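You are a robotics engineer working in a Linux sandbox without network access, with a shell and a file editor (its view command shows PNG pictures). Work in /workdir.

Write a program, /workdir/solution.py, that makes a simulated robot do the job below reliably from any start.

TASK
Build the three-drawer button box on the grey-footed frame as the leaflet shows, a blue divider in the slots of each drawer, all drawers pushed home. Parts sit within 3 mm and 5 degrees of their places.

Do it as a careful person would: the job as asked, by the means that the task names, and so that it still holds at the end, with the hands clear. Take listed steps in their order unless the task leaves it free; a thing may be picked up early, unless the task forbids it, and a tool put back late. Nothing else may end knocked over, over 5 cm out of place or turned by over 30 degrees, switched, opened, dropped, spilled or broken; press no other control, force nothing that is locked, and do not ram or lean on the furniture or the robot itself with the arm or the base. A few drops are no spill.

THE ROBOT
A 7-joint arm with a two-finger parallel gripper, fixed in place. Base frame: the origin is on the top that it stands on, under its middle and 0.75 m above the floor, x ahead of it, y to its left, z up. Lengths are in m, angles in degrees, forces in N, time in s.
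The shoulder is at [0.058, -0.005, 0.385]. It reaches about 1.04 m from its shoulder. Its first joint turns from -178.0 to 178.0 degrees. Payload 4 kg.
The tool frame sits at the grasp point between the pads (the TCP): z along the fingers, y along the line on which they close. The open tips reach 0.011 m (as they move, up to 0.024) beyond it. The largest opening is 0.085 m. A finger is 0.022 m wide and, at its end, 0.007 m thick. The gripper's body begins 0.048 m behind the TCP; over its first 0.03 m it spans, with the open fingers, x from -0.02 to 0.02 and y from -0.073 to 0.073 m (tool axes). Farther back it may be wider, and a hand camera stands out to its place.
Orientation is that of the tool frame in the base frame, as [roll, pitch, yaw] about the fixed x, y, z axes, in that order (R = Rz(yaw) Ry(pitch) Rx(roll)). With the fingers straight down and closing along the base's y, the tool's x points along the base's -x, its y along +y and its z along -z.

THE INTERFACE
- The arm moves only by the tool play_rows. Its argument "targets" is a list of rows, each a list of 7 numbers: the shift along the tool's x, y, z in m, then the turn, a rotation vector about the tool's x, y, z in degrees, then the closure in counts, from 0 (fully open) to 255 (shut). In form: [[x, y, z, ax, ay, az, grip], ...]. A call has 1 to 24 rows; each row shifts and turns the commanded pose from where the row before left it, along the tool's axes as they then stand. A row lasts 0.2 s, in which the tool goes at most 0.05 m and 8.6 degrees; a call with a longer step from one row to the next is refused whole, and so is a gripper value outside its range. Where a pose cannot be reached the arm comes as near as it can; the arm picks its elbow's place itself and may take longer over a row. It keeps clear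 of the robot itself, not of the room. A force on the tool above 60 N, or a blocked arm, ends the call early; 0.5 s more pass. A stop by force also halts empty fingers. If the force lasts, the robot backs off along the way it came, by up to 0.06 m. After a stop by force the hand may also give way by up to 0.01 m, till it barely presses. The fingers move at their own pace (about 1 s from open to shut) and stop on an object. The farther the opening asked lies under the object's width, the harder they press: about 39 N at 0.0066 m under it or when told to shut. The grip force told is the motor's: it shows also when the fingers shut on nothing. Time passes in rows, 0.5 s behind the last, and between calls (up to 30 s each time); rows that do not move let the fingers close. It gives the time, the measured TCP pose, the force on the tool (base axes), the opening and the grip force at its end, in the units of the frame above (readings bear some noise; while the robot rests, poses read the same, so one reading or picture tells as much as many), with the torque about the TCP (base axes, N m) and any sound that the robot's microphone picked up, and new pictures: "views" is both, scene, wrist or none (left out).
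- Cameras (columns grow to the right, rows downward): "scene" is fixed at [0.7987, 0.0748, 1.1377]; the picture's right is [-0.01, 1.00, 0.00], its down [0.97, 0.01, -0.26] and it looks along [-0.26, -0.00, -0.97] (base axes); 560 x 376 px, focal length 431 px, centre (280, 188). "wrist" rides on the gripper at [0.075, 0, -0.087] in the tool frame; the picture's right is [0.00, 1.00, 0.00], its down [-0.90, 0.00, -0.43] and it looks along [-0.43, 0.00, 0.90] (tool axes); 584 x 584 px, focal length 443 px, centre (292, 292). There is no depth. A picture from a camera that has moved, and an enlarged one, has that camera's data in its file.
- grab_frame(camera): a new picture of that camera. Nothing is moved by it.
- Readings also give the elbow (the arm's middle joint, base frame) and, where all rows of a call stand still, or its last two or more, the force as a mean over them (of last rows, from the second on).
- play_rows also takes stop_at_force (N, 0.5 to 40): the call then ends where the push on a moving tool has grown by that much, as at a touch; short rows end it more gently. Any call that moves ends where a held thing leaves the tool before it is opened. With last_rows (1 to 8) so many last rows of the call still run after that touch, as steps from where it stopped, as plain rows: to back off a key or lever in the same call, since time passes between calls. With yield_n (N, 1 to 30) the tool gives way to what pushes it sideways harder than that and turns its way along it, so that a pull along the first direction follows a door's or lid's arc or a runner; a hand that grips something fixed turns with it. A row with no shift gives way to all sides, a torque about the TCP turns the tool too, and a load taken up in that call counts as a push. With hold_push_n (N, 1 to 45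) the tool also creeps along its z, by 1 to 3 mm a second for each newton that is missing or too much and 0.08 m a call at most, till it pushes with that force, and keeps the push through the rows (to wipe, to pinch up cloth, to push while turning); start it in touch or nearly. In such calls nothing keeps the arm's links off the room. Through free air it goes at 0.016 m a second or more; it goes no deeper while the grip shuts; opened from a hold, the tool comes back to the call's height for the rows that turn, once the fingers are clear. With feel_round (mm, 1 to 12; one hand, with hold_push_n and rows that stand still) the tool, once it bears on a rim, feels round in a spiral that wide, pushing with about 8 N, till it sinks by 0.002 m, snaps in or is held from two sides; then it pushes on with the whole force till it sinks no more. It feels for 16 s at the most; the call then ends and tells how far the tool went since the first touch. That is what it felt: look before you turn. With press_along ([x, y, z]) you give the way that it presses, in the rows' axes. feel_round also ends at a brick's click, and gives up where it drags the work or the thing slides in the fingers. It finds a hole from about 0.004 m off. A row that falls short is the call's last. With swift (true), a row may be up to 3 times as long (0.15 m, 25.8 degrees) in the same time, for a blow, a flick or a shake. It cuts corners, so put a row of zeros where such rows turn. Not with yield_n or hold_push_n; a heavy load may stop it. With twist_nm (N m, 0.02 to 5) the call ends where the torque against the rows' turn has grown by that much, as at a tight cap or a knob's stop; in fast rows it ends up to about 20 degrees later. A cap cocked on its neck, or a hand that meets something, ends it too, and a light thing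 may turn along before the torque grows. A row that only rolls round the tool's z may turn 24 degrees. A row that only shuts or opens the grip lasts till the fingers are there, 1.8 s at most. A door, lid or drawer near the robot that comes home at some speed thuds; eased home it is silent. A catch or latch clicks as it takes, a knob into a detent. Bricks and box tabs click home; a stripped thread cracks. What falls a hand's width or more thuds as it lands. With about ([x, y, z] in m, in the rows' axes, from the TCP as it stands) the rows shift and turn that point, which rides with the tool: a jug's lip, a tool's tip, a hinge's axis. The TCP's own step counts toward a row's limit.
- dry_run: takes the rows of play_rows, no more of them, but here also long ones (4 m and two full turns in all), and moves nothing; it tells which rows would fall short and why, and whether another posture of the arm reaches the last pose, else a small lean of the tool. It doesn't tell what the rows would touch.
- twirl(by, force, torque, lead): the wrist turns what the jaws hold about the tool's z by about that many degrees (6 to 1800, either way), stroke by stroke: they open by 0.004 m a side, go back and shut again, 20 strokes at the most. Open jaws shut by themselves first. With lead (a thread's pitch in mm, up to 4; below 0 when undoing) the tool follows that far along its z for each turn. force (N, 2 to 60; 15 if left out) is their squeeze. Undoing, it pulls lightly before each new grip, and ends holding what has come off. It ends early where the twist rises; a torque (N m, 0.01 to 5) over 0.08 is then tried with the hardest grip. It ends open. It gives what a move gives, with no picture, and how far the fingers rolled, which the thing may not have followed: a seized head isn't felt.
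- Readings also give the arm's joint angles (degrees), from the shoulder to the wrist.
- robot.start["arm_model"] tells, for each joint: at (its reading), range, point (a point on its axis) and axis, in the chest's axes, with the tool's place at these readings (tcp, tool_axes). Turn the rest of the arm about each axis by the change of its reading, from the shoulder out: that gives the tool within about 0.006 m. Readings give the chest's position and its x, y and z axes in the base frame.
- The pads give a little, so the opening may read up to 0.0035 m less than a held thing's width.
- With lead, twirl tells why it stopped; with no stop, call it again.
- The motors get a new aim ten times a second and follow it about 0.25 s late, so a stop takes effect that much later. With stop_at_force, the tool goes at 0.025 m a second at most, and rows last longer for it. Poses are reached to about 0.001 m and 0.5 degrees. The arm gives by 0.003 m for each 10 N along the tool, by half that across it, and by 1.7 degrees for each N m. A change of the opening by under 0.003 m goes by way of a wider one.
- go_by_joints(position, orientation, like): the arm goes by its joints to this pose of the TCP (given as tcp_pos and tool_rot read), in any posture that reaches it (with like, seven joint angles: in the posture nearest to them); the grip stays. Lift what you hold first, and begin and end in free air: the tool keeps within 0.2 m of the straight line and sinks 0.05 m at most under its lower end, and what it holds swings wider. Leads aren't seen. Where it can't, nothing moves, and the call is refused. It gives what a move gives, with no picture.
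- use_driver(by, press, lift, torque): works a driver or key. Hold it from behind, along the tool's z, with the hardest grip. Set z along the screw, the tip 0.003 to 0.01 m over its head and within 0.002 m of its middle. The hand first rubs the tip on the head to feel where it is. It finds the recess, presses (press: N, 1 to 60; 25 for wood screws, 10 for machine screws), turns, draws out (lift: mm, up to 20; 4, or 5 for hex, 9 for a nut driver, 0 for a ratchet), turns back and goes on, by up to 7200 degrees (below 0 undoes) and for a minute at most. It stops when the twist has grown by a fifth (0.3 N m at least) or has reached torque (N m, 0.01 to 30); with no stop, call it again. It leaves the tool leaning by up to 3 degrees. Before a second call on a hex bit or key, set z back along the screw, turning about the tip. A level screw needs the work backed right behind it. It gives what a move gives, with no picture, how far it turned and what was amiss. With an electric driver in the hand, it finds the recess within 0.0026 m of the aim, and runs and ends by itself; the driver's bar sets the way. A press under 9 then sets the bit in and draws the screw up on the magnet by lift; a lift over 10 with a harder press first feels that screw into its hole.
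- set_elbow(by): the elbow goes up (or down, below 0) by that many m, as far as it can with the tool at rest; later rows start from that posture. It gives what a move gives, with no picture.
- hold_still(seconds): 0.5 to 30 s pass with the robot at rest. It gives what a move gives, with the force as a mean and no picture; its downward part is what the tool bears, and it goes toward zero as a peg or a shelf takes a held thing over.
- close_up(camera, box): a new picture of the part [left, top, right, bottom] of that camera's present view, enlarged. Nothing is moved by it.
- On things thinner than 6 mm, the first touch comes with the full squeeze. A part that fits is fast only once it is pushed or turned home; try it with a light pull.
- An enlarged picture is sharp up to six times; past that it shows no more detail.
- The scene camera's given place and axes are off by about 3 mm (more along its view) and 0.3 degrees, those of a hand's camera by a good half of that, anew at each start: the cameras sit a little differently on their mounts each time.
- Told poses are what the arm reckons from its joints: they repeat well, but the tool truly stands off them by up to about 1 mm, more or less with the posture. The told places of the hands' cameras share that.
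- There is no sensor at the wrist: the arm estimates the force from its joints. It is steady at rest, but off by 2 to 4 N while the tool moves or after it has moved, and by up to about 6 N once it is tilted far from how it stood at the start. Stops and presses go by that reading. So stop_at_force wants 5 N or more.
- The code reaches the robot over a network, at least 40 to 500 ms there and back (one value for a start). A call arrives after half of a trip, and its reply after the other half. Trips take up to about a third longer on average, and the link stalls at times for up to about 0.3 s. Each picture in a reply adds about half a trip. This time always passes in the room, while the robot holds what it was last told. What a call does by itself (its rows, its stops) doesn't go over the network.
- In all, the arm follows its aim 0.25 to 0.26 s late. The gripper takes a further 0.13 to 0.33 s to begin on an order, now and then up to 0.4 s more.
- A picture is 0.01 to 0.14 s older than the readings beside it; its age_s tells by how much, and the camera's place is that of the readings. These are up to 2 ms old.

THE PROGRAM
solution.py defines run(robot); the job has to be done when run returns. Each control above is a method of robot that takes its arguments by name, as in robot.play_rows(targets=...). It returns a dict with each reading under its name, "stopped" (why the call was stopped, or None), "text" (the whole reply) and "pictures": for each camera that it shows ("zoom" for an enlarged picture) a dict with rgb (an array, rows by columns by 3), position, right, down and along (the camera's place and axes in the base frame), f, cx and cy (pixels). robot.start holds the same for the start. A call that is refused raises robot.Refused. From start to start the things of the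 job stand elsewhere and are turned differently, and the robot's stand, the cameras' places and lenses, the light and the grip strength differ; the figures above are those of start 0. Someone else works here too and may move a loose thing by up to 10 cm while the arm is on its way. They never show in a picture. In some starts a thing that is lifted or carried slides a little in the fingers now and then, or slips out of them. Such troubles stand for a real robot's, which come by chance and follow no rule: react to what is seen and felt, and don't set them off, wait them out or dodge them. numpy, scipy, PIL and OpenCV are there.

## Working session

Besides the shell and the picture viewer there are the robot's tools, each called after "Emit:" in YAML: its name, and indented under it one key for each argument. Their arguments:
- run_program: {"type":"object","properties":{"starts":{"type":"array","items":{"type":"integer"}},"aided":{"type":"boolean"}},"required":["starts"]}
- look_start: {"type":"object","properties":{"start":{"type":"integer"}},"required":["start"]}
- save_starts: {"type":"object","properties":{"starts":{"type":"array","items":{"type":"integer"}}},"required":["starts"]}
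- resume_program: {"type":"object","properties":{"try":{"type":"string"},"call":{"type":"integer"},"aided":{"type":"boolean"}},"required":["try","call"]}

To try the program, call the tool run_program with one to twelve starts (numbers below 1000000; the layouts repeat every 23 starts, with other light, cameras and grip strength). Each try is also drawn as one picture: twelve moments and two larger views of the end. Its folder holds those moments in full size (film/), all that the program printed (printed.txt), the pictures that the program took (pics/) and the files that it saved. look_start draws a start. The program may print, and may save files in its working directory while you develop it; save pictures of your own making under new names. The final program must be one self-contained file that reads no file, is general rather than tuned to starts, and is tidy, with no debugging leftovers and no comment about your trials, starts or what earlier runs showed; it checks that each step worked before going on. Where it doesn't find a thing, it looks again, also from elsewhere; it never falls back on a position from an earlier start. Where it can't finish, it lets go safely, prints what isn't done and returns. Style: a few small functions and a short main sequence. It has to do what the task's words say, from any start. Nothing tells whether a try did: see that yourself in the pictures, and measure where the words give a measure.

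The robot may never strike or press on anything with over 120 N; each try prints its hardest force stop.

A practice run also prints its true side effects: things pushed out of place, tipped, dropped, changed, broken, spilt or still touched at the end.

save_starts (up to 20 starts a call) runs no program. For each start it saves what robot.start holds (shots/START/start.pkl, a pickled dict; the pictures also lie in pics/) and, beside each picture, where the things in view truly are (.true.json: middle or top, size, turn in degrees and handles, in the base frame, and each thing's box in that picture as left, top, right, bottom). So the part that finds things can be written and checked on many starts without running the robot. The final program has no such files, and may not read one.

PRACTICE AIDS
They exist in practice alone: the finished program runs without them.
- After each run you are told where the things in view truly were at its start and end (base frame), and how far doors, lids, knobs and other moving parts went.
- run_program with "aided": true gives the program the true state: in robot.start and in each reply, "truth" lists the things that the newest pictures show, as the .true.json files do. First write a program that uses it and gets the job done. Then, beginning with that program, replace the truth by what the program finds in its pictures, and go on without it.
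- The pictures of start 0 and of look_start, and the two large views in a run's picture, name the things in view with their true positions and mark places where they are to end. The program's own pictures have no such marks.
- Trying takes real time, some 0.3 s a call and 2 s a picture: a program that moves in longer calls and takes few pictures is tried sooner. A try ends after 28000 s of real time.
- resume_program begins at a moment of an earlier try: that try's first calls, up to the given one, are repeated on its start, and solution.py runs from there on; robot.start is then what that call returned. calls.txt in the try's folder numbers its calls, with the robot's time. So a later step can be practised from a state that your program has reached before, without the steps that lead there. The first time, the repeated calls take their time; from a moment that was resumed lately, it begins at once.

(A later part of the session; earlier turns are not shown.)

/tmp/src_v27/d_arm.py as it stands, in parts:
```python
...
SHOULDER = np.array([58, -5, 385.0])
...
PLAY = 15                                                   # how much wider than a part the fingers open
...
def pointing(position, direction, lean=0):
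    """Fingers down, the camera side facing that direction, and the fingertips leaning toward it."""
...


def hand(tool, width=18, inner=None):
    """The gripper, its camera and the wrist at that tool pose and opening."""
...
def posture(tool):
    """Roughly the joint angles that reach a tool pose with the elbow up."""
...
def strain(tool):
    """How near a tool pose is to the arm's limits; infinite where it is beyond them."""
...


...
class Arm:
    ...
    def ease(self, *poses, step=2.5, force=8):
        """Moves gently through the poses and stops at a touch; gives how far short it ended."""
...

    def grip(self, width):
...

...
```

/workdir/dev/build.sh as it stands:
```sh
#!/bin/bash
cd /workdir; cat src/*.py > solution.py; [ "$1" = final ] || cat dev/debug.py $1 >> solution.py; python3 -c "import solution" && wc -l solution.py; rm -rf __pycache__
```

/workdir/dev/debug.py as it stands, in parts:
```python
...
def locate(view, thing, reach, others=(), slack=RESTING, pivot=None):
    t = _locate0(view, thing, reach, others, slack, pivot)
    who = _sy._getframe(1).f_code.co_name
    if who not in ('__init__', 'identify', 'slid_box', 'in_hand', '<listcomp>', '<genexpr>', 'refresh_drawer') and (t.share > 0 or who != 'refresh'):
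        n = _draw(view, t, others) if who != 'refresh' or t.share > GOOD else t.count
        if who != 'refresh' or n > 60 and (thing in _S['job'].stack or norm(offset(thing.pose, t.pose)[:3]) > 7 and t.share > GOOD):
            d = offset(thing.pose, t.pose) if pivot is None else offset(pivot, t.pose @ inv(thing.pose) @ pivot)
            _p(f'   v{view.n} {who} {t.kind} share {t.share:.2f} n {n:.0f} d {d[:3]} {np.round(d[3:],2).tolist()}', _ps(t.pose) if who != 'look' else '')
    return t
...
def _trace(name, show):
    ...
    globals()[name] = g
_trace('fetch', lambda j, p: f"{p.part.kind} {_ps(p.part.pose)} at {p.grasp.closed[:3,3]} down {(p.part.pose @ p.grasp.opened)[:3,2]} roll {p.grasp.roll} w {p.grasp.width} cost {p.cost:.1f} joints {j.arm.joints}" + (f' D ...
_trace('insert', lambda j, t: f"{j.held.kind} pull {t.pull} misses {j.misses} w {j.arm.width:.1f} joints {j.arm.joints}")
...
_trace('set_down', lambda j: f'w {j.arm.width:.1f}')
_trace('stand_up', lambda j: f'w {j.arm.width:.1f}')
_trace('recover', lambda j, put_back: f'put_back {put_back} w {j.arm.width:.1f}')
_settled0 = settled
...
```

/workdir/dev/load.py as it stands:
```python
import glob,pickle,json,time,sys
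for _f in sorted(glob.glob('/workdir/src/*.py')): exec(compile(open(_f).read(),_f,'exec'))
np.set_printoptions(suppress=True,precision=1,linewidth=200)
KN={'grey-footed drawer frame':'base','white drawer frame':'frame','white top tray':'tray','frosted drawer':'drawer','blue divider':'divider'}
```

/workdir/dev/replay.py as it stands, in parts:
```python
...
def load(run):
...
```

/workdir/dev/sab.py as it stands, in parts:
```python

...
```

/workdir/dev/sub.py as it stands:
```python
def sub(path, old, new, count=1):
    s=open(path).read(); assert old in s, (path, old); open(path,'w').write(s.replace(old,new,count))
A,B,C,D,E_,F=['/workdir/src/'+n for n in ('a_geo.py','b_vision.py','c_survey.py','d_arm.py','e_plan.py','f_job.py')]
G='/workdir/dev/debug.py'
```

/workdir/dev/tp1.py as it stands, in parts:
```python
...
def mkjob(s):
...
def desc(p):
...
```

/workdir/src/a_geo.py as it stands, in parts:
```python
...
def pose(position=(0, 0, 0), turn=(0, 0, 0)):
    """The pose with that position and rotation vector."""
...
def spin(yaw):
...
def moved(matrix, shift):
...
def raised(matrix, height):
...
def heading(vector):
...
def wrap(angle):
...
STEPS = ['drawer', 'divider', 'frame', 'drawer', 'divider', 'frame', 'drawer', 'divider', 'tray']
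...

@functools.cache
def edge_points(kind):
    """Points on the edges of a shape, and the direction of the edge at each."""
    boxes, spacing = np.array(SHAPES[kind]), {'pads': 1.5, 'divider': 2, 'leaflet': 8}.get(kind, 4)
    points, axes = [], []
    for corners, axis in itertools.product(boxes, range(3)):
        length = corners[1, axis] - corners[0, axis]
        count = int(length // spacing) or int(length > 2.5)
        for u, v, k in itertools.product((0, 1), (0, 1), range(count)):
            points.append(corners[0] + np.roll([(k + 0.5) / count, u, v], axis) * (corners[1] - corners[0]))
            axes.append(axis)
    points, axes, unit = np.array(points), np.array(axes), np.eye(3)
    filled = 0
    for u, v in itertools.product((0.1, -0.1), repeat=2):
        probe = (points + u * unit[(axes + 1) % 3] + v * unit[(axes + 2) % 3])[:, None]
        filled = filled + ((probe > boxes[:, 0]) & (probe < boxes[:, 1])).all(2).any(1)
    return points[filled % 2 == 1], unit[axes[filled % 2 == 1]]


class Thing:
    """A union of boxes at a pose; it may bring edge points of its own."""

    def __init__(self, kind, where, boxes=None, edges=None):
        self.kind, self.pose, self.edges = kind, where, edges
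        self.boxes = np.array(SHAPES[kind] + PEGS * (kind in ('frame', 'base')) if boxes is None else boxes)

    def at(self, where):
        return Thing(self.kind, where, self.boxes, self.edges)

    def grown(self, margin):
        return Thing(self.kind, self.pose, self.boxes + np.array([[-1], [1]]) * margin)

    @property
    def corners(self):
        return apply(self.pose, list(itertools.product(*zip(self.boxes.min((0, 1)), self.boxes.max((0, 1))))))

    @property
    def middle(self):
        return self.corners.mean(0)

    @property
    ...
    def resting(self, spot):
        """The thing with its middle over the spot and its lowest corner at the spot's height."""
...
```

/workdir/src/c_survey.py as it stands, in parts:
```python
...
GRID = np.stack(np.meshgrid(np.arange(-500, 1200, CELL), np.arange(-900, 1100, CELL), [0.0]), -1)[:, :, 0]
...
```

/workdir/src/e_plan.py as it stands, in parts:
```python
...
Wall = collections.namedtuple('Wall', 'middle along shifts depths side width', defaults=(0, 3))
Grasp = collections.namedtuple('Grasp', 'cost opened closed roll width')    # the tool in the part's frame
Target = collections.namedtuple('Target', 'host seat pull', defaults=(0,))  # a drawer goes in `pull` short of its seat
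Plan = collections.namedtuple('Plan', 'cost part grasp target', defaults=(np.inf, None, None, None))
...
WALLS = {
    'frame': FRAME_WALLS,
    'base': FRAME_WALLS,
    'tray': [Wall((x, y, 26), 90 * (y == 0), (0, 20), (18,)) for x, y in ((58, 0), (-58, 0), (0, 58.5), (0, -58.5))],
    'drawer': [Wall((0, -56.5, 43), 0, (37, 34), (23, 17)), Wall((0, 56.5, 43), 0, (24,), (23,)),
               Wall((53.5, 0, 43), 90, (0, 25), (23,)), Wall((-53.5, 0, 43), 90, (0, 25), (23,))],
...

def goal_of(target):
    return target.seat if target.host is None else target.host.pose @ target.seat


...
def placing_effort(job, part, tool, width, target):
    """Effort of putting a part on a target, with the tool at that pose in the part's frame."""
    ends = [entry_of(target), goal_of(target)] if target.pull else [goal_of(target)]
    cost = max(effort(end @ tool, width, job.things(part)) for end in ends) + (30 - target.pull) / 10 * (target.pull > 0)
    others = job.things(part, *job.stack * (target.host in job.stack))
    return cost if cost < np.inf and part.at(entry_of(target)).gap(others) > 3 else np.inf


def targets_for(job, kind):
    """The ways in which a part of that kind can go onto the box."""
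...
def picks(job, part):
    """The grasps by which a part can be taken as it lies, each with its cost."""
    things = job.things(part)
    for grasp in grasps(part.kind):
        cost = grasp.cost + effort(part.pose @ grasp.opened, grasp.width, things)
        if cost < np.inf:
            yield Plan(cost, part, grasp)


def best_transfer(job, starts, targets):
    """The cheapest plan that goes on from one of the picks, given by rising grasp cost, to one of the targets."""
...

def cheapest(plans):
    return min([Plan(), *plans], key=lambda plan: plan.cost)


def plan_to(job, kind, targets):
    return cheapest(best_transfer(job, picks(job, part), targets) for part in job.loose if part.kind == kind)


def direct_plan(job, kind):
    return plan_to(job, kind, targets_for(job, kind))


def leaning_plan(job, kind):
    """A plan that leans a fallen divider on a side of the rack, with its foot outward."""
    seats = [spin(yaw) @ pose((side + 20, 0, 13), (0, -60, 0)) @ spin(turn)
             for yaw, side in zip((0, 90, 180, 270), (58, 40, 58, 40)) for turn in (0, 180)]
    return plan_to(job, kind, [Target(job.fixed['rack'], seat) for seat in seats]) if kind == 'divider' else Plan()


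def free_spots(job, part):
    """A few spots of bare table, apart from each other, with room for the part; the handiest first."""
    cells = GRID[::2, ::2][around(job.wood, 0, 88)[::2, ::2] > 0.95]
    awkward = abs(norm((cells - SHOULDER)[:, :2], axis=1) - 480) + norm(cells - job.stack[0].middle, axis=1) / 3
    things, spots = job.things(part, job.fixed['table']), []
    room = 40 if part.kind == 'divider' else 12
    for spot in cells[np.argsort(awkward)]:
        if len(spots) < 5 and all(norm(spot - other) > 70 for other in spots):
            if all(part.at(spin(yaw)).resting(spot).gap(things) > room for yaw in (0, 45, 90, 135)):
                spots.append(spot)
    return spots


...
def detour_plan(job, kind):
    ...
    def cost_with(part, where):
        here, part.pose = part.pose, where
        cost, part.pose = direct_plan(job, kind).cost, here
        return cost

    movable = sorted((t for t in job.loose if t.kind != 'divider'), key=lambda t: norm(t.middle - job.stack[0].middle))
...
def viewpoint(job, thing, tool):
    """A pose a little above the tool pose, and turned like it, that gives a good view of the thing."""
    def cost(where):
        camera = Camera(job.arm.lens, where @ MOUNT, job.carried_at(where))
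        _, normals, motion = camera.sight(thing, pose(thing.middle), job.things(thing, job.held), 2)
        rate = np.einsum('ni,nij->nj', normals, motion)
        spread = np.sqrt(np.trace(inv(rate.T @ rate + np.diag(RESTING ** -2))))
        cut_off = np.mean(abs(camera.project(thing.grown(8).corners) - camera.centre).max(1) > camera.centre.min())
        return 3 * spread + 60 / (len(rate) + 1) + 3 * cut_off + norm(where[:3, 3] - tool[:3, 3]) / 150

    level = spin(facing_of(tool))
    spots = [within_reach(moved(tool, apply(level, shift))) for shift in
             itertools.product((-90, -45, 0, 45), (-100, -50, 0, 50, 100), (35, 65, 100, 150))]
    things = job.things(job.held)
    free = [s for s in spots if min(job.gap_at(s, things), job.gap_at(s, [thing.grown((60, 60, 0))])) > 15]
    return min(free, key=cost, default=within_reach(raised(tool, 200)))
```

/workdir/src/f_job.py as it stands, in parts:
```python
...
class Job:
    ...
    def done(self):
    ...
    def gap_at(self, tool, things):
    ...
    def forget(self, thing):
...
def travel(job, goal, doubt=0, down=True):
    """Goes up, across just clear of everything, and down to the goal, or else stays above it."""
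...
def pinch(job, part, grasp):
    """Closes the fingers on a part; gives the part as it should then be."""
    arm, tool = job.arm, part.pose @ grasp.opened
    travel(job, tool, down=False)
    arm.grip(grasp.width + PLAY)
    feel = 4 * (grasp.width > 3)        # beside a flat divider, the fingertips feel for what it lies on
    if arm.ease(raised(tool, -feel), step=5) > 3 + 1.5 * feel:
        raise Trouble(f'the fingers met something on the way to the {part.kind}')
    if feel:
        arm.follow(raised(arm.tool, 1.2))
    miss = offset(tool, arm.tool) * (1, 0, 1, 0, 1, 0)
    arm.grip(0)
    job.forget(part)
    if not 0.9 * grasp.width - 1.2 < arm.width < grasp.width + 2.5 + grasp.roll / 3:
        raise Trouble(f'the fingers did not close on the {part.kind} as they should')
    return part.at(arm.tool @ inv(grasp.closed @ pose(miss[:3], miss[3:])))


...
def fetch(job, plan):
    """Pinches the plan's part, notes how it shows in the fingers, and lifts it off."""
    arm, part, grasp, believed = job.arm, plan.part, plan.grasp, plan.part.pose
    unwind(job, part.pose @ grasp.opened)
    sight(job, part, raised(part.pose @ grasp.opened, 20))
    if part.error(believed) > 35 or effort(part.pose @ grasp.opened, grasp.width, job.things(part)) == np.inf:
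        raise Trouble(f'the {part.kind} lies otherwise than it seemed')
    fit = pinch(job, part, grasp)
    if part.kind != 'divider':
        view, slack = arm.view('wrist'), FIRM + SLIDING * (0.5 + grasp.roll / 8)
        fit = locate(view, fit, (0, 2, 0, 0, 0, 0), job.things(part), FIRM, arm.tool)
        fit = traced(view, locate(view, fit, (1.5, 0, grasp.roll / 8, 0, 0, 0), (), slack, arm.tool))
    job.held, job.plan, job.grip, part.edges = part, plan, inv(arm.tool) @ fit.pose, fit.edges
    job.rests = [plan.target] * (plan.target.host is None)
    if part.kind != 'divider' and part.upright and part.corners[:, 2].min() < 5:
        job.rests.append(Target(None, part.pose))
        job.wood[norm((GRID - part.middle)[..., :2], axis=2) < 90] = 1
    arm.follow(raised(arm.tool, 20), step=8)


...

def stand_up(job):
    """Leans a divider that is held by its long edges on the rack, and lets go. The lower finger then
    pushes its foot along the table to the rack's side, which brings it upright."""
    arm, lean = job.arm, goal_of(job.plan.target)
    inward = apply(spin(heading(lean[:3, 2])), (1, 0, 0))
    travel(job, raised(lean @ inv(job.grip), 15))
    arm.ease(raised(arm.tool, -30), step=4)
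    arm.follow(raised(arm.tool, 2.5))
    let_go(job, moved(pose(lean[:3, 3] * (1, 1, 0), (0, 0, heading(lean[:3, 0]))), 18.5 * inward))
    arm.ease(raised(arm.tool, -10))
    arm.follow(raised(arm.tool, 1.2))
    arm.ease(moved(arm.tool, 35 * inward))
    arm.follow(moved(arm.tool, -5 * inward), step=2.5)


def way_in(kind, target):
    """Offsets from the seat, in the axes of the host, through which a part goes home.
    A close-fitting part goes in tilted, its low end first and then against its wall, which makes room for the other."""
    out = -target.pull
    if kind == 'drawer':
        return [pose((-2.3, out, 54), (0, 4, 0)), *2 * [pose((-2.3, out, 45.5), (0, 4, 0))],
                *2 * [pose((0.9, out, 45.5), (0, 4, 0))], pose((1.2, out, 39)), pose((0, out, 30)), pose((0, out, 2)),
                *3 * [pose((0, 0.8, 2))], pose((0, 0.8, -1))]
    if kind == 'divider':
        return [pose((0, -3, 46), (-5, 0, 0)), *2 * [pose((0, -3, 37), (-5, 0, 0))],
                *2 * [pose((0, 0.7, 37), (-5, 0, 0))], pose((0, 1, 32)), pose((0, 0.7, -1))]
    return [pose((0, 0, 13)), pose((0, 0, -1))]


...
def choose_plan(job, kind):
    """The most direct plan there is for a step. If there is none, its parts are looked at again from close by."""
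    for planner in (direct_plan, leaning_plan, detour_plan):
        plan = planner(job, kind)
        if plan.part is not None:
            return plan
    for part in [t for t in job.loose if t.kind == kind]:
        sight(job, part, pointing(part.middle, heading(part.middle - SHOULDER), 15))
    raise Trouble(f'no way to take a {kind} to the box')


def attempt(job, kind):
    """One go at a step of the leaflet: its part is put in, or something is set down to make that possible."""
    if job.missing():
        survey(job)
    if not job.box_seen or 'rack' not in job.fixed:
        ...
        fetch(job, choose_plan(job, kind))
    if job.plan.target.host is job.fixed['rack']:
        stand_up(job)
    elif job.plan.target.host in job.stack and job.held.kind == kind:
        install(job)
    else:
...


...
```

```bash
cd /workdir && grep -v "settled divider" runs/028_start7/printed.txt | sed -n '/attempt 7/,$p' | cut -c1-250 | head -60;  grep -v "settled divider" runs/028_start17/printed.txt | sed -n '/attempt 7/,$p' | cut -c1-250 | head -40
```

```text
[ 379.3 c209] attempt 7 divider
[ 379.3 c209] fetch divider [590.4 455.5   6. ] yaw -135.19 tilt -0.00,0.00 at [ 0.  0. 41.] down [-0. -0. -1.] roll 0 w 3 cost 3.9 joints [26.  41.5  5.1 96.  16.7 66.8 30.3]
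[ 389.0 c214]    v51 sight divider share 0.90 n 175 d [ 4.2  5.  -0.7] [-0.14, 0.11, 0.38] [591.  449.    5.3] yaw -134.81 tilt -0.11,-0.14
[ 389.0 c214]    fetch error divider 7.0 [ 4.2  5.  -0.7] [-0.1  0.1  0.4]
[ 393.6 c216]    ease 35 left [0.6 0.4 0.2] [0.1 0.1 0.2] F [1.0, -1.9, -0.2]
[ 396.4 c218] insert divider pull 0 misses 0 w 2.8 joints [ 46.4  74.9  22.5  39.1 -23.5  69.  -76.5]
[ 400.4 c219]    TEXT ['heard: thud']
[ 401.6 c220] LET GO ON PURPOSE divider [510.2 225.9 233.8]
Step 8: let go on purpose
[ 401.6 c220] recover put_back False w 0.0
[ 403.8 c222] attempt 7 divider
[ 403.8 c222] survey {'divider': 1}
[ 407.9 c226]    v53 identify divider share 0.44 surplus -30 blue 0.02 n 218 [512.5 233.7   6.1] yaw 68.03 tilt -0.09,0.00
[ 407.9 c226]    v53 free divider share 0.98 surplus 116 mid [509.4 260.3   1.7] up [-1.0, -0.02, -0.05]
[ 407.9 c226]    v53 fallen divider share 0.98 surplus 115 blue 0.97 mid [509.5 260.1   2.9] low 1.3 up [-1.0, -0.0, -0.0]
[ 407.9 c226] fetch divider [516.6 277.7   2.9] yaw 125.82 tilt -57.30,-0.11 at [-20.3   0.   19. ] down [-0.  0. -1.] roll 0 w 38 cost 1.9 joints [ 39.9  30.2  25.6  74.3 -15.   80.3 -50. ] DETOUR to [507.7 365.2  12.6] yaw 45.41 tilt -49.73,0.11
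[ 416.3 c229]    v54 sight divider share 0.95 n 194 d [1.5 0.5 0.2] [-0.04, 0.03, -0.1] [517.  277.3   1.5] yaw 132.11 tilt -57.30,-0.21
[ 416.3 c229]    v54 free divider share 0.96 surplus 99 mid [509.7 260.4  -1. ] up [-1.0, -0.02, -0.08]
[ 416.3 c229]    v54 fallen divider share 0.96 surplus 99 blue 0.96 mid [509.9 259.5   1.9] low 0.3 up [-1.0, -0.0, 0.0]
[ 416.3 c229]    fetch error divider 1.3 [1.1 0.6 0.3] [-0.  -0.1  0. ]
[ 422.2 c232]    ease 28 left [-0.4 -0.8 -2. ] [-0.   0.  -0.2] F [-1.7, 0.2, 4.9]
[ 427.0 c235] stand_up w 38.0
[ 439.0 c241]    STOP stopped in row 7: the force on the tool changed by as much a [-2.0, -2.0, 1.7] [0.5127, 0.3704, 0.037] [50.3, 58.9, 19.4, 108.7, 45.7, -23.9, 42.6]
[ 439.0 c241]    ease 30 left [  0.3   0.5 -13.9] [-0.1  0.1 -0. ] F [-2.0, -2.0, 1.7]
[ 440.0 c242] let_go [520.7 378.3   0. ] yaw 45.41 tilt 0.00,0.00 joints [ 50.2  58.6  19.1 108.8  45.9 -23.7  42.5] ideal [ 37.5  57.4   0.  107.4   0.  -14.4  97.3]
[ 443.1 c244]    STOP stopped in row 5: the force on the tool changed by as much a [-0.1, -0.7, 3.0] [0.5134, 0.3715, 0.0356] [50.2, 59.2, 19.2, 108.4, 45.6, -24.0, 42.8]
[ 443.1 c244]    ease 10 left [-1.1 -0.3 -5.9] [-0. -0. -0.] F [-0.1, -0.7, 3.0]
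[ 447.4 c246]    STOP stopped in row 13: the force on the tool changed by as much  [-1.7, -2.6, 2.1] [0.5308, 0.3897, 0.0363] [47.5, 59.4, 15.1, 103.2, 49.7, -18.6, 39.8]
[ 447.4 c246]    ease 35 left [ 7.2  6.6 -0.2] [-0.1  0.  -0. ] F [-1.7, -2.6, 2.1]
[ 448.8 c247] attempt 7 divider
[ 448.8 c247] fetch divider [520.7 378.3   0. ] yaw 45.41 tilt 0.00,0.00 at [ 0.  0. 48.] down [-0. -0. -1.] roll 0 w 3 cost 3.8 joints [ 48.1  59.4  16.1 104.2  48.6 -19.8  40.5]
[ 461.1 c253]    v55 sight divider share 0.62 n 143 d [ 19.9  14.3 -20.6] [0.03, -0.01, 0.11] [524.5 402.5 -20.6] yaw 45.52 tilt 0.01,0.03
[ 461.1 c253]    v55 free divider share 0.00 surplus -inf mid [541.6 399.6 -26.2] up [-0.05, 0.21, 0.98]
[ 461.1 c253]    v55 fallen divider share 0.63 surplus 28 blue 0.00 mid [532.5 362.1  37.3] low 18.2 up [0.0, 0.0, 1.0]
Step 8: the divider is not where it was
[ 461.1 c253] recover put_back False w 52.8
[ 462.6 c254] attempt 7 divider
[ 462.6 c254] survey {'divider': 1}
[ 466.6 c258]    v57 identify divider share 0.31 surplus -48 blue 0.48 n 217 [515.9 371.8   5.9] yaw 36.84 tilt 0.06,0.00
[ 466.6 c258]    v57 free divider share 0.95 surplus 108 mid [504.7 364.9   0.4] up [-1.0, -0.03, -0.02]
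[ 466.6 c258]    v57 fallen divider share 0.91 surplus 100 blue 0.97 mid [504.5 364.3   2.5] low 0.9 up [-1.0, 0.0, -0.0]
[ 475.8 c262]    v58 sight divider share 0.97 n 204 d [ 0.7 -0.7 -0.6] [-0.09, 0.05, 0.05] [491.2 350.    1.8] yaw -176.73 tilt -57.30,0.13
[ 475.8 c262]    v58 free divider share 0.97 surplus 106 mid [504.5 363.3   0.7] up [-1.0, 0.02, -0.04]
[ 475.8 c262]    v58 fallen divider share 0.97 surplus 105 blue 0.94 mid [504.6 363.5   1.8] low 0.2 up [-1.0, 0.0, -0.0]
Step 8: no way to take a divider to the box
[ 475.8 c262] recover put_back False w 52.8
[ 477.4 c263] attempt 7 divider
[ 481.6 c266]    v59 sight divider share 0.97 n 203 d [-0.   0.1  0.2] [0.02, 0.08, 0.04] [491.3 350.2   1.9] yaw -173.25 tilt -57.30,0.11
[ 481.6 c266]    v59 free divider share 0.97 surplus 106 mid [504.5 363.6   1. ] up [-1.0, 0.02, -0.03]
[ 481.6 c266]    v59 fallen divider share 0.97 surplus 105 blue 0.94 mid [504.7 363.7   1.9] low 0.3 up [-1.0, 0.0, -0.0]
Step 8: no way to take a divider to the box
[ 481.6 c266] recover put_back False w 52.8
[ 483.2 c267] attempt 7 divider
[ 487.3 c270]    v60 sight divider share 0.97 n 203 d [ 0.2 -0.1 -0.1] [0.07, 0.09, 0.04] [491.2 350.    1.7] yaw -163.55 tilt -57.30,0.09
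[ 487.3 c270]    v60 free divider share 0.96 surplus 104 mid [504.5 363.3   0.5] up [-1.0, 0.02, -0.05]
[ 487.3 c270]    v60 fallen divider share 0.97 surplus 106 blue 0.94 mid [504.7 363.5   1.7] low 0.1 up [-1.0, -0.0, 0.0]
Step 8: no way to take a divider to the box
[ 487.3 c270] recover put_back False w 52.8
[ 488.9 c271] attempt 7 divider
[ 493.0 c274]    v61 sight divider share 0.93 n 204 d [-0.   0.  -0.2] [0.05, -0.05, -0.1] [518.2 377.1   1.7] yaw 177.12 tilt -57.30,-0.15
[ 349.4 c195] attempt 7 divider
[ 349.4 c195] fetch divider [163.1 199.1   6. ] yaw 0.03 tilt 0.00,0.00 at [ 0.  41.9 48.7] down [ 0.  -0.7 -0.7] roll 0 w 3 cost 11.0 joints [ 15.1  38.1 -16.   90.7  12.4  52.5 145.9]
[ 355.6 c198]    elbow [78.2, 32.1, 26.1, 117.3, 17.6, 41.6, 60.2]
[ 358.7 c200]    elbow [84.8, 44.3, 21.0, 102.0, 6.5, 72.5, 28.1]
[ 362.2 c203]    v50 sight divider share 0.97 n 170 d [ 1.8  2.3 -0.8] [0.05, 0.04, 0.06] [164.9 201.5   5.2] yaw 0.10 tilt -0.04,0.05
[ 362.2 c203]    fetch error divider 3.1 [ 1.8  2.3 -0.8] [0.  0.  0.1]
[ 366.7 c205]    ease 35 left [-0.4 -1.5 -0.3] [ 0.1 -0.4 -0.2] F [1.1, -1.7, 1.2]
[ 369.6 c207] insert divider pull 0 misses 0 w 2.8 joints [ 87.7  61.6  16.3 100.   -3.4  63.3  18.6]
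[ 372.6 c208]    TEXT ['heard: thud']
[ 373.8 c209] LET GO ON PURPOSE divider [195.3 237.5 242.4]
Step 8: let go on purpose
[ 373.8 c209] recover put_back False w 0.0
[ 375.9 c211] attempt 7 divider
[ 375.9 c211] survey {'divider': 1}
[ 379.9 c215]    v52 identify divider share 0.62 surplus -28 blue 0.00 n 218 [-193.9  -63.6    5.8] yaw -177.79 tilt 0.02,-0.00
[ 379.9 c215]    v52 free divider share 0.62 surplus 8 mid [-282.4  -81.7  -52.5] up [-0.75, 0.53, 0.4]
[ 379.9 c215]    v52 fallen divider share 0.62 surplus 8 blue 0.00 mid [-282.4  -81.7  -52.5] low -89.9 up [-0.75, 0.53, 0.4]
[ 383.0 c217]    v54 identify divider share 0.80 surplus 76 blue 0.68 n 217 [163.1 199.4   6.8] yaw -179.76 tilt 0.07,0.22
[ 383.0 c217]    v54 free divider share 0.99 surplus 158 mid [140.  175.3 -19.4] up [-0.34, 0.37, 0.86]
[ 383.0 c217]    v54 fallen divider share 0.99 surplus 158 blue 0.87 mid [140.  175.3 -19.4] low -56.4 up [-0.34, 0.37, 0.86]
[ 383.0 c217] fetch divider [163.1 199.4   6. ] yaw -179.76 tilt -0.00,0.00 at [ -0.  -41.9  48.7] down [ 0.  -0.7 -0.7] roll 0 w 3 cost 11.0 joints [ 82.2  31.2  24.4  88.5   0.9 106.1  18.9]
[ 390.5 c220]    v55 sight divider share 0.97 n 170 d [-1.6 -2.1 -0.7] [-0.05, -0.03, 0.11] [164.8 201.5   5.3] yaw -179.65 tilt 0.03,-0.05
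[ 390.5 c220]    fetch error divider 2.8 [-1.6 -2.1 -0.7] [-0.1 -0.   0.1]
[ 395.0 c222]    ease 36 left [-0.3 -0.2  0.2] [-0.1  0.1 -0.3] F [0.3, 0.1, 0.3]
[ 397.7 c224] insert divider pull 0 misses 0 w 2.8 joints [87.7 61.8 16.2 99.8 -3.3 63.5 18.6]
[ 400.1 c225]    TEXT ['heard: thud']
[ 401.3 c226] LET GO ON PURPOSE divider [181.1 240.7 240.6]
Step 8: let go on purpose
[ 401.3 c226] recover put_back False w 0.0
[ 403.6 c228] attempt 7 divider
[ 403.6 c228] survey {'divider': 1}
[ 408.7 c233]    v58 identify divider share 0.42 surplus -3 blue 0.05 n 217 [183.  196.2   6. ] yaw 171.67 tilt 0.00,-0.00
[ 408.7 c233]    v58 free divider share 0.91 surplus 100 mid [156.4 204.8  16.7] up [-1.0, -0.03, -0.02]
[ 408.7 c233]    v58 fallen divider share 0.87 surplus 92 blue 0.97 mid [158.  206.6  21.1] low 19.3 up [-1.0, -0.01, 0.0]
[ 416.9 c236]    v59 sight divider share 0.90 n 132 d [1.2 3.8 1.8] [0.24, 0.05, 0.09] [141.5 212.9  19.9] yaw -105.99 tilt -57.30,-0.25
[ 416.9 c236]    v59 free divider share 0.91 surplus 60 mid [160.5 210.4  20.9] up [-1.0, 0.01, -0.04]
[ 416.9 c236]    v59 fallen divider share 0.91 surplus 61 blue 0.85 mid [160.4 210.3  20.4] low 18.8 up [-1.0, -0.0, 0.0]
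Step 8: no way to take a divider to the box
[ 416.9 c236] recover put_back False w 18.0
[ 418.4 c237] attempt 7 divider
```

```bash
cd /workdir && grep -v "settled divider" runs/027_start20/printed.txt | sed -n '/LET GO ON/,$p' | cut -c1-260 | grep -n -B3 -A1 "did not get" | head -70; cat > /tmp/t4.py <<'E'
exec(open('/workdir/dev/tp1.py').read().split("if __name__")[0])
for s in range(23):
    T=json.load(open(f'shots/{s}/pics/000_scene.true.json'))['things']
    d=[t for t in T if t['name']=='blue divider']; b=[t for t in T if t['name'].startswith('grey')][0]
    m=1000*np.mean([t['centre'] for t in d],0)-SHOULDER; bb=1000*np.array(b['centre'])-SHOULDER
    print(s,len(d),f"rack r {norm(m[:2]):.0f} bearing {heading(m):.0f} rel yaw {wrap(2*(d[0]['yaw']-heading(m)))/2:.0f}  box r {norm(bb[:2]):.0f} dist {norm((m-bb)[:2]):.0f}")
E
python3 /tmp/t4.py
```

```text
62-[ 462.7 c220] attempt 7 divider
63-[ 462.7 c220] fetch divider [251.7 631.2  20.1] yaw 166.94 tilt -57.30,-0.00 at [-22.5  22.1  19. ] down [ 0.7  0.2 -0.7] roll 0 w 38 cost 12.7 joints [ 41.9  47.2  -0.3  96.1 -35.5  71.1 -30.2] DETOUR to [479.  252.   54.3] yaw 90.00 tilt 0.00,-57.30
64-[ 478.2 c222]    TEXT ['out of reach, approached as far as the arm can: row 2 (row 2: joint 6 at its end (1 is at the shoulder); short by 0.004 m and 6.0 degrees)']
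65:Step 8: the arm did not get there
66-[ 478.2 c222] recover put_back False w 17.9
67-[ 479.5 c223] attempt 7 divider
68-[ 479.5 c223] fetch divider [251.7 631.2  20.1] yaw 166.94 tilt -57.30,-0.00 at [-22.5  22.1  19. ] down [ 0.7  0.2 -0.7] roll 0 w 38 cost 12.7 joints [ 62.5  72.5 -13.5  32.2   2.9 117.8 -14.7] DETOUR to [479.  252.   54.3] yaw 90.00 tilt 0.00,-57.30
69-[ 489.3 c224]    TEXT ['out of reach, approached as far as the arm can: row 3 (row 3: joint 6 at its end (1 is at the shoulder); short by 0.004 m and 4.0 degrees)']
70:Step 8: the arm did not get there
71-[ 489.3 c224] recover put_back False w 17.9
72-[ 490.6 c225] attempt 7 divider
73-[ 490.6 c225] fetch divider [251.7 631.2  20.1] yaw 166.94 tilt -57.30,-0.00 at [-22.5  22.1  19. ] down [ 0.7  0.2 -0.7] roll 0 w 38 cost 12.7 joints [ 62.   72.7 -20.3  31.6   9.7 117.4 -14. ] DETOUR to [479.  252.   54.3] yaw 90.00 tilt 0.00,-57.30
74-[ 500.6 c226]    TEXT ['out of reach, approached as far as the arm can: row 3 (row 3: joint 6 at its end (1 is at the shoulder); short by 0.007 m and 6.0 degrees)']
75:Step 8: the arm did not get there
76-[ 500.6 c226] recover put_back False w 17.9
77-[ 501.9 c227] attempt 7 divider
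78-[ 501.9 c227] fetch divider [251.7 631.2  20.1] yaw 166.94 tilt -57.30,-0.00 at [-22.5  22.1  19. ] down [ 0.7  0.2 -0.7] roll 0 w 38 cost 12.7 joints [ 64.6  72.1 -11.   31.1   3.6 117.4  -9.8] DETOUR to [479.  252.   54.3] yaw 90.00 tilt 0.00,-57.30
79-[ 511.7 c228]    TEXT ['out of reach, approached as far as the arm can: row 3 (row 3: joint 6 at its end (1 is at the shoulder); short by 0.008 m and 6.0 degrees)']
80:Step 8: the arm did not get there
81-[ 511.7 c228] recover put_back False w 17.9
82-[ 513.0 c229] attempt 7 divider
83-[ 513.0 c229] fetch divider [251.7 631.2  20.1] yaw 166.94 tilt -57.30,-0.00 at [-22.5  22.1  19. ] down [ 0.7  0.2 -0.7] roll 0 w 38 cost 12.7 joints [ 66.1  72.2  -6.7  30.4   1.  117.9  -7.2] DETOUR to [479.  252.   54.3] yaw 90.00 tilt 0.00,-57.30
84-[ 522.8 c230]    TEXT ['out of reach, approached as far as the arm can: row 3 (row 3: joint 6 at its end (1 is at the shoulder); short by 0.005 m and 6.0 degrees)']
85:Step 8: the arm did not get there
86-[ 522.8 c230] recover put_back False w 17.9
87-[ 524.1 c231] attempt 7 divider
88-[ 524.1 c231] fetch divider [251.7 631.2  20.1] yaw 166.94 tilt -57.30,-0.00 at [-22.5  22.1  19. ] down [ 0.7  0.2 -0.7] roll 0 w 38 cost 12.7 joints [ 66.   71.9  -9.5  30.7   4.2 117.3  -6.9] DETOUR to [479.  252.   54.3] yaw 90.00 tilt 0.00,-57.30
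89-[ 533.9 c232]    TEXT ['out of reach, approached as far as the arm can: row 3 (row 3: joint 6 at its end (1 is at the shoulder); short by 0.007 m and 5.0 degrees)']
90:Step 8: the arm did not get there
91-[ 533.9 c232] recover put_back False w 17.9
92-[ 535.2 c233] attempt 7 divider
93-[ 535.2 c233] fetch divider [251.7 631.2  20.1] yaw 166.94 tilt -57.30,-0.00 at [-22.5  22.1  19. ] down [ 0.7  0.2 -0.7] roll 0 w 38 cost 12.7 joints [ 66.6  72.2  -9.4  30.    5.  117.6  -5.3] DETOUR to [479.  252.   54.3] yaw 90.00 tilt 0.00,-57.30
94-[ 545.0 c234]    TEXT ['out of reach, approached as far as the arm can: row 3 (row 3: joint 6 at its end (1 is at the shoulder); short by 0.006 m and 6.0 degrees)']
95:Step 8: the arm did not get there
96-[ 545.0 c234] recover put_back False w 17.9
97-[ 546.3 c235] attempt 7 divider
98-[ 546.3 c235] fetch divider [251.7 631.2  20.1] yaw 166.94 tilt -57.30,-0.00 at [-22.5  22.1  19. ] down [ 0.7  0.2 -0.7] roll 0 w 38 cost 12.7 joints [ 68.3  71.7  -3.9  30.3   1.8 117.1  -2.2] DETOUR to [479.  252.   54.3] yaw 90.00 tilt 0.00,-57.30
99-[ 555.7 c236]    TEXT ['out of reach, approached as far as the arm can: row 3 (row 3: joint 6 at its end (1 is at the shoulder); short by 0.007 m and 6.0 degrees)']
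100:Step 8: the arm did not get there
101-[ 555.7 c236] recover put_back False w 17.9
102-[ 556.9 c237] attempt 7 divider
103-[ 556.9 c237] fetch divider [251.7 631.2  20.1] yaw 166.94 tilt -57.30,-0.00 at [-22.5  22.1  19. ] down [ 0.7  0.2 -0.7] roll 0 w 38 cost 12.7 joints [ 68.9  72.2  -3.8  29.4   2.6 117.6  -0.8] DETOUR to [479.  252.   54.3] yaw 90.00 tilt 0.00,-57.30
104-[ 566.2 c238]    TEXT ['out of reach, approached as far as the arm can: row 3 (row 3: joint 6 at its end (1 is at the shoulder); short by 0.005 m and 5.0 degrees)']
105:Step 8: the arm did not get there
106-[ 566.2 c238] recover put_back False w 17.9
107-[ 567.5 c239] attempt 7 divider
108-[ 567.5 c239] fetch divider [251.7 631.2  20.1] yaw 166.94 tilt -57.30,-0.00 at [-22.5  22.1  19. ] down [ 0.7  0.2 -0.7] roll 0 w 38 cost 12.7 joints [ 70.9  72.2   2.   29.1  -0.5 117.7   3.2] DETOUR to [479.  252.   54.3] yaw 90.00 tilt 0.00,-57.30
109-[ 576.9 c240]    TEXT ['out of reach, approached as far as the arm can: row 3 (row 3: joint 6 at its end (1 is at the shoulder); short by 0.005 m and 5.0 degrees)']
110:Step 8: the arm did not get there
111-[ 576.9 c240] recover put_back False w 17.9
112-[ 578.2 c241] attempt 7 divider
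113-[ 578.2 c241] fetch divider [251.7 631.2  20.1] yaw 166.94 tilt -57.30,-0.00 at [-22.5  22.1  19. ] down [ 0.7  0.2 -0.7] roll 0 w 38 cost 12.7 joints [ 72.7  72.2   6.6  28.8  -2.7 117.6   6.6] DETOUR to [479.  252.   54.3] yaw 90.00 tilt 0.00,-57.30
114-[ 587.7 c242]    TEXT ['out of reach, approached as far as the arm can: row 3 (row 3: joint 6 at its end (1 is at the shoulder); short by 0.003 m and 4.0 degrees)']
115:Step 8: the arm did not get there
116-[ 587.7 c242] recover put_back False w 17.9
117-[ 589.0 c243] attempt 7 divider
118-[ 589.0 c243] fetch divider [251.7 631.2  20.1] yaw 166.94 tilt -57.30,-0.00 at [-22.5  22.1  19. ] down [ 0.7  0.2 -0.7] roll 0 w 38 cost 12.7 joints [ 74.6  72.1  10.2  28.7  -3.6 117.3  10.7] DETOUR to [479.  252.   54.3] yaw 90.00 tilt 0.00,-57.30
119-[ 598.4 c244]    TEXT ['out of reach, approached as far as the arm can: row 3 (row 3: joint 6 at its end (1 is at the shoulder); short by 0.003 m and 3.0 degrees)']
120:Step 8: the arm did not get there
121-[ 598.4 c244] recover put_back False w 17.9
0 3 rack r 579 bearing 29 rel yaw 16  box r 418 dist 184
1 3 rack r 689 bearing 4 rel yaw -4  box r 382 dist 309
2 3 rack r 628 bearing 30 rel yaw 15  box r 463 dist 367
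3 3 rack r 815 bearing 37 rel yaw 8  box r 448 dist 368
4 3 rack r 676 bearing 32 rel yaw 13  box r 357 dist 333
5 3 rack r 676 bearing 32 rel yaw 13  box r 327 dist 356
6 3 rack r 676 bearing 32 rel yaw 13  box r 362 dist 319
7 3 rack r 660 bearing 40 rel yaw 5  box r 383 dist 404
8 3 rack r 254 bearing 55 rel yaw -55  box r 539 dist 335
9 3 rack r 726 bearing 75 rel yaw 15  box r 388 dist 379
10 3 rack r 676 bearing 32 rel yaw 13  box r 337 dist 359
11 3 rack r 252 bearing 39 rel yaw -39  box r 573 dist 362
12 3 rack r 678 bearing 73 rel yaw 17  box r 455 dist 380
13 3 rack r 676 bearing 32 rel yaw 13  box r 357 dist 324
14 3 rack r 678 bearing 73 rel yaw 17  box r 355 dist 355
15 3 rack r 676 bearing 32 rel yaw 13  box r 294 dist 410
16 3 rack r 254 bearing 55 rel yaw -55  box r 507 dist 327
17 3 rack r 254 bearing 55 rel yaw -55  box r 510 dist 316
18 3 rack r 678 bearing 73 rel yaw 17  box r 387 dist 317
19 3 rack r 676 bearing 32 rel yaw 13  box r 274 dist 435
20 3 rack r 678 bearing 73 rel yaw 17  box r 422 dist 270
21 3 rack r 254 bearing 55 rel yaw -55  box r 572 dist 374
22 3 rack r 678 bearing 73 rel yaw 17  box r 323 dist 384
```

```bash
cd /workdir && cat > /tmp/ed.py <<'E'
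exec(open('/workdir/dev/sub.py').read())
s=open(E_).read()
i=s.index('@functools.cache\ndef grasps('); j=s.index('def goal_of(')
s=s[:i]+'''@functools.cache
def grasps(kind):
    """Ways to pinch a part. For more reach the hand may lean along the wall, or across it, which tips the part up
    as the fingers close. A lying divider can be taken by its two long edges, or scooped up where it overhangs."""
    found, part = [], Thing(kind, pose())
    for wall in WALLS[kind]:
        for shift, depth, turn, lean in itertools.product(sorted({*wall.shifts, *np.negative(wall.shifts)}), wall.depths,
                                                          (0, 180), (0, 15, -15, 30, -30, 45, -45)):
            pinch = (pose(wall.middle, (0, 0, wall.along)) @ pose(turn=(wall.side, 0, 0))
                     @ pose((shift, 0, -depth / 2), (0, 0, turn)))
            tool = pointing((0, 0, -depth / 2), 0, lean)
            tool = moved(tool, (-14 * tool[0, 2], 0, 11 * abs(tool[2, 0]) - 24 * tool[2, 2]))
            if hand(pinch @ tool, wall.width + PLAY, wall.width / 2 + 1).grown((2, 0, 2)).gap([part]) < 0.2:
                continue
            cost = abs(lean) / 15 + abs(abs(shift) - wall.shifts[0]) / 20 + (wall.depths[0] - depth) / 4
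            cost += 1.5 * (shift * np.cos(np.radians(turn)) > 20)       # the camera would look past its end
            plain = Grasp(cost, pinch @ tool, pinch @ tool, 0, wall.width, wall.width + PLAY)
            found.append(plain)
            for roll in (10, -10, 20, -20, 28, -28) * (not wall.side):
                opened = pinch @ pose(turn=(roll, 0, 0)) @ tool
                tips_up = (opened @ inv(plain.closed))[2, 3] > 0 or kind == 'divider'
                if tips_up and hand(opened, plain.opening).gap([part]) > 1.5:
                    found.append(plain._replace(cost=cost + abs(roll) * 0.6, opened=opened, roll=abs(roll)))
            for roll in (45, -45) * (kind == 'divider' and depth == 14):
                found.append(plain._replace(cost=cost + 5, opened=pose(turn=(0, roll, 0)) @ plain.closed, opening=35, dip=19))
    return sorted(found, key=lambda grasp: grasp.cost)


def approach(part, grasp):
    """Tool poses that lead to a grasp. To scoop, one finger goes in under the overhanging edge and lifts it."""
    tool = part.pose @ grasp.opened
    low = raised(tool, -grasp.dip)
    return [*2 * [moved(low, 18 * part.pose[:3, 2])], low, low, tool] if grasp.dip else [tool]


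def effort(tool, opening, things):
    """How awkward it is to come down to a tool pose among those things; infinite where it can't be done."""
    cost = strain(tool) + strain(raised(tool, 60)) if tool[2, 2] < -0.6 else np.inf
    if cost == np.inf:
        return cost
    gap = min(hand(raised(tool, height), opening, 1.5).gap(things) for height in (0, 60, 130))
    return cost + 10 / gap if gap > 2 else np.inf


def picking_effort(job, part, grasp):
    *before, tool = approach(part, grasp)
    things = job.things(part)
    if before and (abs(part.pose[2, 0]) < 0.99 or any(hand(t, grasp.opening).gap(things) < -1 for t in before[1:3])):
        return np.inf
    return effort(tool, grasp.opening, things)


'''+s[j:]
open(E_,'w').write(s)
sub(E_,"""Grasp = collections.namedtuple('Grasp', 'cost opened closed roll width')    # the tool in the part's frame""","""Grasp = collections.namedtuple('Grasp', 'cost opened closed roll width opening dip', defaults=(0,))    # the tool in the part's frame""")
sub(E_,"cost = max(effort(end @ tool, width, job.things(part)) for end in ends)","cost = max(effort(end @ tool, width + PLAY, job.things(part)) for end in ends)")
sub(E_,"""    things = job.things(part)
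    for grasp in grasps(part.kind):
        cost = grasp.cost + effort(part.pose @ grasp.opened, grasp.width, things)
""","""    for grasp in grasps(part.kind):
        cost = grasp.cost + picking_effort(job, part, grasp)
""")
s=open(E_).read()
i=s.index('def plan_to('); j=s.index('def free_spots(')
s=s[:i]+'''def direct_plan(job, kind):
    return cheapest(best_transfer(job, picks(job, part), targets_for(job, kind)) for part in job.loose if part.kind == kind)


def overhang_plan(job, kind):
    """A plan that lays a fallen divider on the rack with its top edge overhanging, where it can be scooped up."""
    seats = [job.fixed['rack'].pose @ spin(yaw) @ pose((side - 25, 0, 23), (0, 90, 0)) @ spin(turn)
             for yaw, side in zip((0, 90, 180, 270), (58, 40, 58, 40)) for turn in (0, 180)]
    plans = []
    for part, seat in itertools.product([t for t in job.loose if t.kind == kind == 'divider'], seats):
        plan = best_transfer(job, picks(job, part), [Target(None, seat)])
        with supposing(part, raised(seat, -3.5)):
            plans.append(plan._replace(cost=plan.cost + cheapest(p for p in picks(job, part) if p.grasp.dip).cost))
    return cheapest(plans)


'''+s[j:]
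s=s.replace('''def cheapest(plans):
    return min([Plan(), *plans], key=lambda plan: plan.cost)
''','''def cheapest(plans):
    return min([Plan(), *plans], key=lambda plan: plan.cost)


@contextlib.contextmanager
def supposing(part, where):
    here, part.pose = part.pose, where
    yield
    part.pose = here
''')
s=s.replace('''        here, part.pose = part.pose, where
        cost, part.pose = direct_plan(job, kind).cost, here
        return cost
''','''        with supposing(part, where):
            return direct_plan(job, kind).cost
''')
open(E_,'w').write(s)
sub(E_,"*job.stack * (target.host in job.stack))","*job.stack * (target.host is not None))")
sub(E_,"""    free = [s for s in spots if min(job.gap_at(s, things), job.gap_at(s, [thing.grown((60, 60, 0))])) > 15]
""","""    free = [s for s in spots if posture(s)[5] < 108
            and min(job.gap_at(s, things), job.gap_at(s, [thing.grown((60, 60, 0))])) > 15]
""")
s=open(F).read()
i=s.index('def stand_up('); j=s.index('def way_in(')
s=s[:i]+s[j:]
open(F,'w').write(s)
sub(F,"""    arm, tool = job.arm, part.pose @ grasp.opened
    travel(job, tool, down=False)
    arm.grip(grasp.width + PLAY)
    feel = 4 * (grasp.width > 3)        # beside a flat divider, the fingertips feel for what it lies on
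    if arm.ease(raised(tool, -feel), step=5) > 3 + 1.5 * feel:
""","""    arm, (*before, tool) = job.arm, approach(part, grasp)
    travel(job, [*before, tool][0], down=False)
    arm.grip(grasp.opening)
    feel = 4 * (grasp.width > 3)        # beside a flat divider, the fingertips feel for what it lies on
    if arm.ease(*before, raised(tool, -feel), step=5) > 3 + 1.5 * feel:
""")
sub(F,"if not 0.9 * grasp.width - 1.2 < arm.width < grasp.width + 2.5 + grasp.roll / 3:","if not 0.9 * grasp.width - 1.2 < arm.width < grasp.width + 2.5 + (grasp.roll + grasp.dip) / 3:")
sub(F,"or effort(part.pose @ grasp.opened, grasp.width, job.things(part)) == np.inf:","or picking_effort(job, part, grasp) == np.inf:")
sub(F,"(direct_plan, leaning_plan, detour_plan)","(direct_plan, detour_plan, overhang_plan)")
sub(F,"""    if job.plan.target.host is job.fixed['rack']:
        stand_up(job)
    elif job.plan.target.host in job.stack and job.held.kind == kind:
""","""    if job.plan.target.host is not None and job.held.kind == kind:
""")
sub(G,"_trace('stand_up', lambda j: f'w {j.arm.width:.1f}')\n","")
sub(G,"roll {p.grasp.roll} w {p.grasp.width}","roll {p.grasp.roll} w {p.grasp.width} dip {p.grasp.dip}")
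sub(G,"'<genexpr>', 'refresh_drawer')","'<genexpr>', 'refresh_drawer', 'settled')")
E
python3 /tmp/ed.py; cat > dev/tf2.py <<'E'
"""Offline: can a flat divider near the rack be planned for, with the box built up to the last divider?"""
exec(open('/workdir/dev/tp1.py').read().split("if __name__")[0])
def endstate(s):
    job=mkjob(s)
    for kind in STEPS[:7]:
        p=[t for t in job.loose if t.kind==kind][0]
        job.wood=np.where(norm((GRID-p.middle)[...,:2],axis=2)<100,1,job.wood).astype(np.float32)
        job.forget(p); p.pose=goal_of(targets_for(job,kind)[0]); job.stack.append(p)
    return job,[t for t in job.loose if t.kind=='divider'][0]
def chain(job,d):
    out=[]
    for _ in range(5):
        for pl in (direct_plan,detour_plan,overhang_plan):
            p=pl(job,'divider')
            if p.part is not None: break
        else: return out+['NONE']
        out.append(pl.__name__[:3]+('S' if p.grasp.dip else 'W' if p.grasp.width>3 else '')+' '+desc(p))
        if pl is direct_plan: return out
        p.part.pose=raised(p.target.seat,-3.5*(pl is overhang_plan))
    return out+['LOOP']
if __name__=='__main__':
  for s in map(int,sys.argv[1:]):
    job,d=endstate(s); rack=job.fixed['rack']; rng=np.random.default_rng(s); t0=time.time()
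    for k in range(4):
        while True:
            xy=rng.uniform(-1,1,2)*((55,35) if k<2 else (130,110)); yaw=rng.normal(0,25)+180*rng.integers(2)
            d.pose=rack.pose@d.at(spin(yaw)@pose(turn=(0,rng.choice([90,-90]),0))).resting((*xy,18*(k<2))).pose
            if k<2 or d.gap(job.things(d))>1: break
        print(s,f'r {norm((d.middle-SHOULDER)[:2]):.0f} z {d.middle[2]:.0f}',' | '.join(chain(job,d)),f'{time.time()-t0:.1f}s'); t0=time.time()
E
(python3 dev/tf2.py 0 1 3 7 8 > /tmp/o1 2>&1 &  python3 dev/tf2.py 9 11 12 17 20 > /tmp/o2 2>&1; wait); cat /tmp/o1 /tmp/o2
```

```text
0 r 599 z 20 oveW 12.0 | dirS 9.3 L15 4.4s
0 r 606 z 20 dirS 17.5 L-30 0.3s
0 r 701 z 2 oveW 12.1 | dirS 9.3 L15 3.9s
0 r 669 z 2 NONE 4.2s
1 r 693 z 20 oveW 12.9 | dirS 9.3 L15 4.5s
1 r 668 z 20 oveW 12.3 | dirS 9.3 L15 4.0s
1 r 702 z 2 oveW 12.5 | dirS 9.3 L15 4.0s
1 r 593 z 2 NONE 4.2s
3 r 772 z 20 NONE 3.4s
3 r 771 z 20 oveW 19.9 | dirS 15.3 L30 4.3s
3 r 678 z 2 oveW 23.9 | dirS 15.3 L30 4.2s
3 r 688 z 2 oveW 18.4 | dirS 15.3 L30 4.3s
7 r 671 z 20 dirS 11.0 0.3s
7 r 636 z 20 dirS 11.6 0.3s
7 r 786 z 2 oveW 12.1 | dirS 8.2 4.3s
7 r 539 z 2 oveW 9.8 | dirS 8.2 4.5s
8 r 240 z 20 oveW 12.1 | dirS 8.2 3.9s
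8 r 240 z 20 oveW 13.5 | dirS 8.2 3.8s
8 r 327 z 2 oveW 12.2 | dirS 8.2 4.5s
8 r 389 z 2 oveW 11.4 | dirS 8.2 4.3s
9 r 770 z 20 oveW 16.5 | dirS 8.2 4.7s
9 r 742 z 20 oveW 16.2 | dirS 8.2 4.2s
9 r 613 z 2 oveW 9.8 | dirS 8.2 4.1s
9 r 806 z 2 NONE 3.3s
11 r 285 z 20 dirS 11.1 0.3s
11 r 268 z 20 dirS 11.5 0.3s
11 r 313 z 2 oveW 10.6 | dirS 8.2 4.5s
11 r 389 z 2 oveW 10.6 | dirS 8.2 4.6s
12 r 644 z 20 oveW 11.0 | dirS 8.2 4.7s
12 r 668 z 20 oveW 11.0 | dirS 8.2 4.3s
12 r 762 z 2 NONE 3.4s
12 r 601 z 2 oveW 9.8 | dirS 8.2 4.2s
17 r 255 z 20 oveW 15.9 | dirS 11.5 L-30 3.6s
17 r 279 z 20 oveW 12.1 | dirS 8.2 3.8s
17 r 325 z 2 oveW 11.4 | dirS 8.2 3.4s
17 r 273 z 2 oveW 13.8 | dirS 8.2 4.3s
20 r 656 z 20 oveW 13.4 | dirS 12.3 L30 4.0s
20 r 678 z 20 oveW 13.4 | dirS 12.3 L30 4.3s
20 r 792 z 2 NONE 3.2s
20 r 811 z 2 NONE 3.1s
```

```bash
cd /workdir && dev/build.sh dev/sab.py
```

```text
1473 solution.py
```

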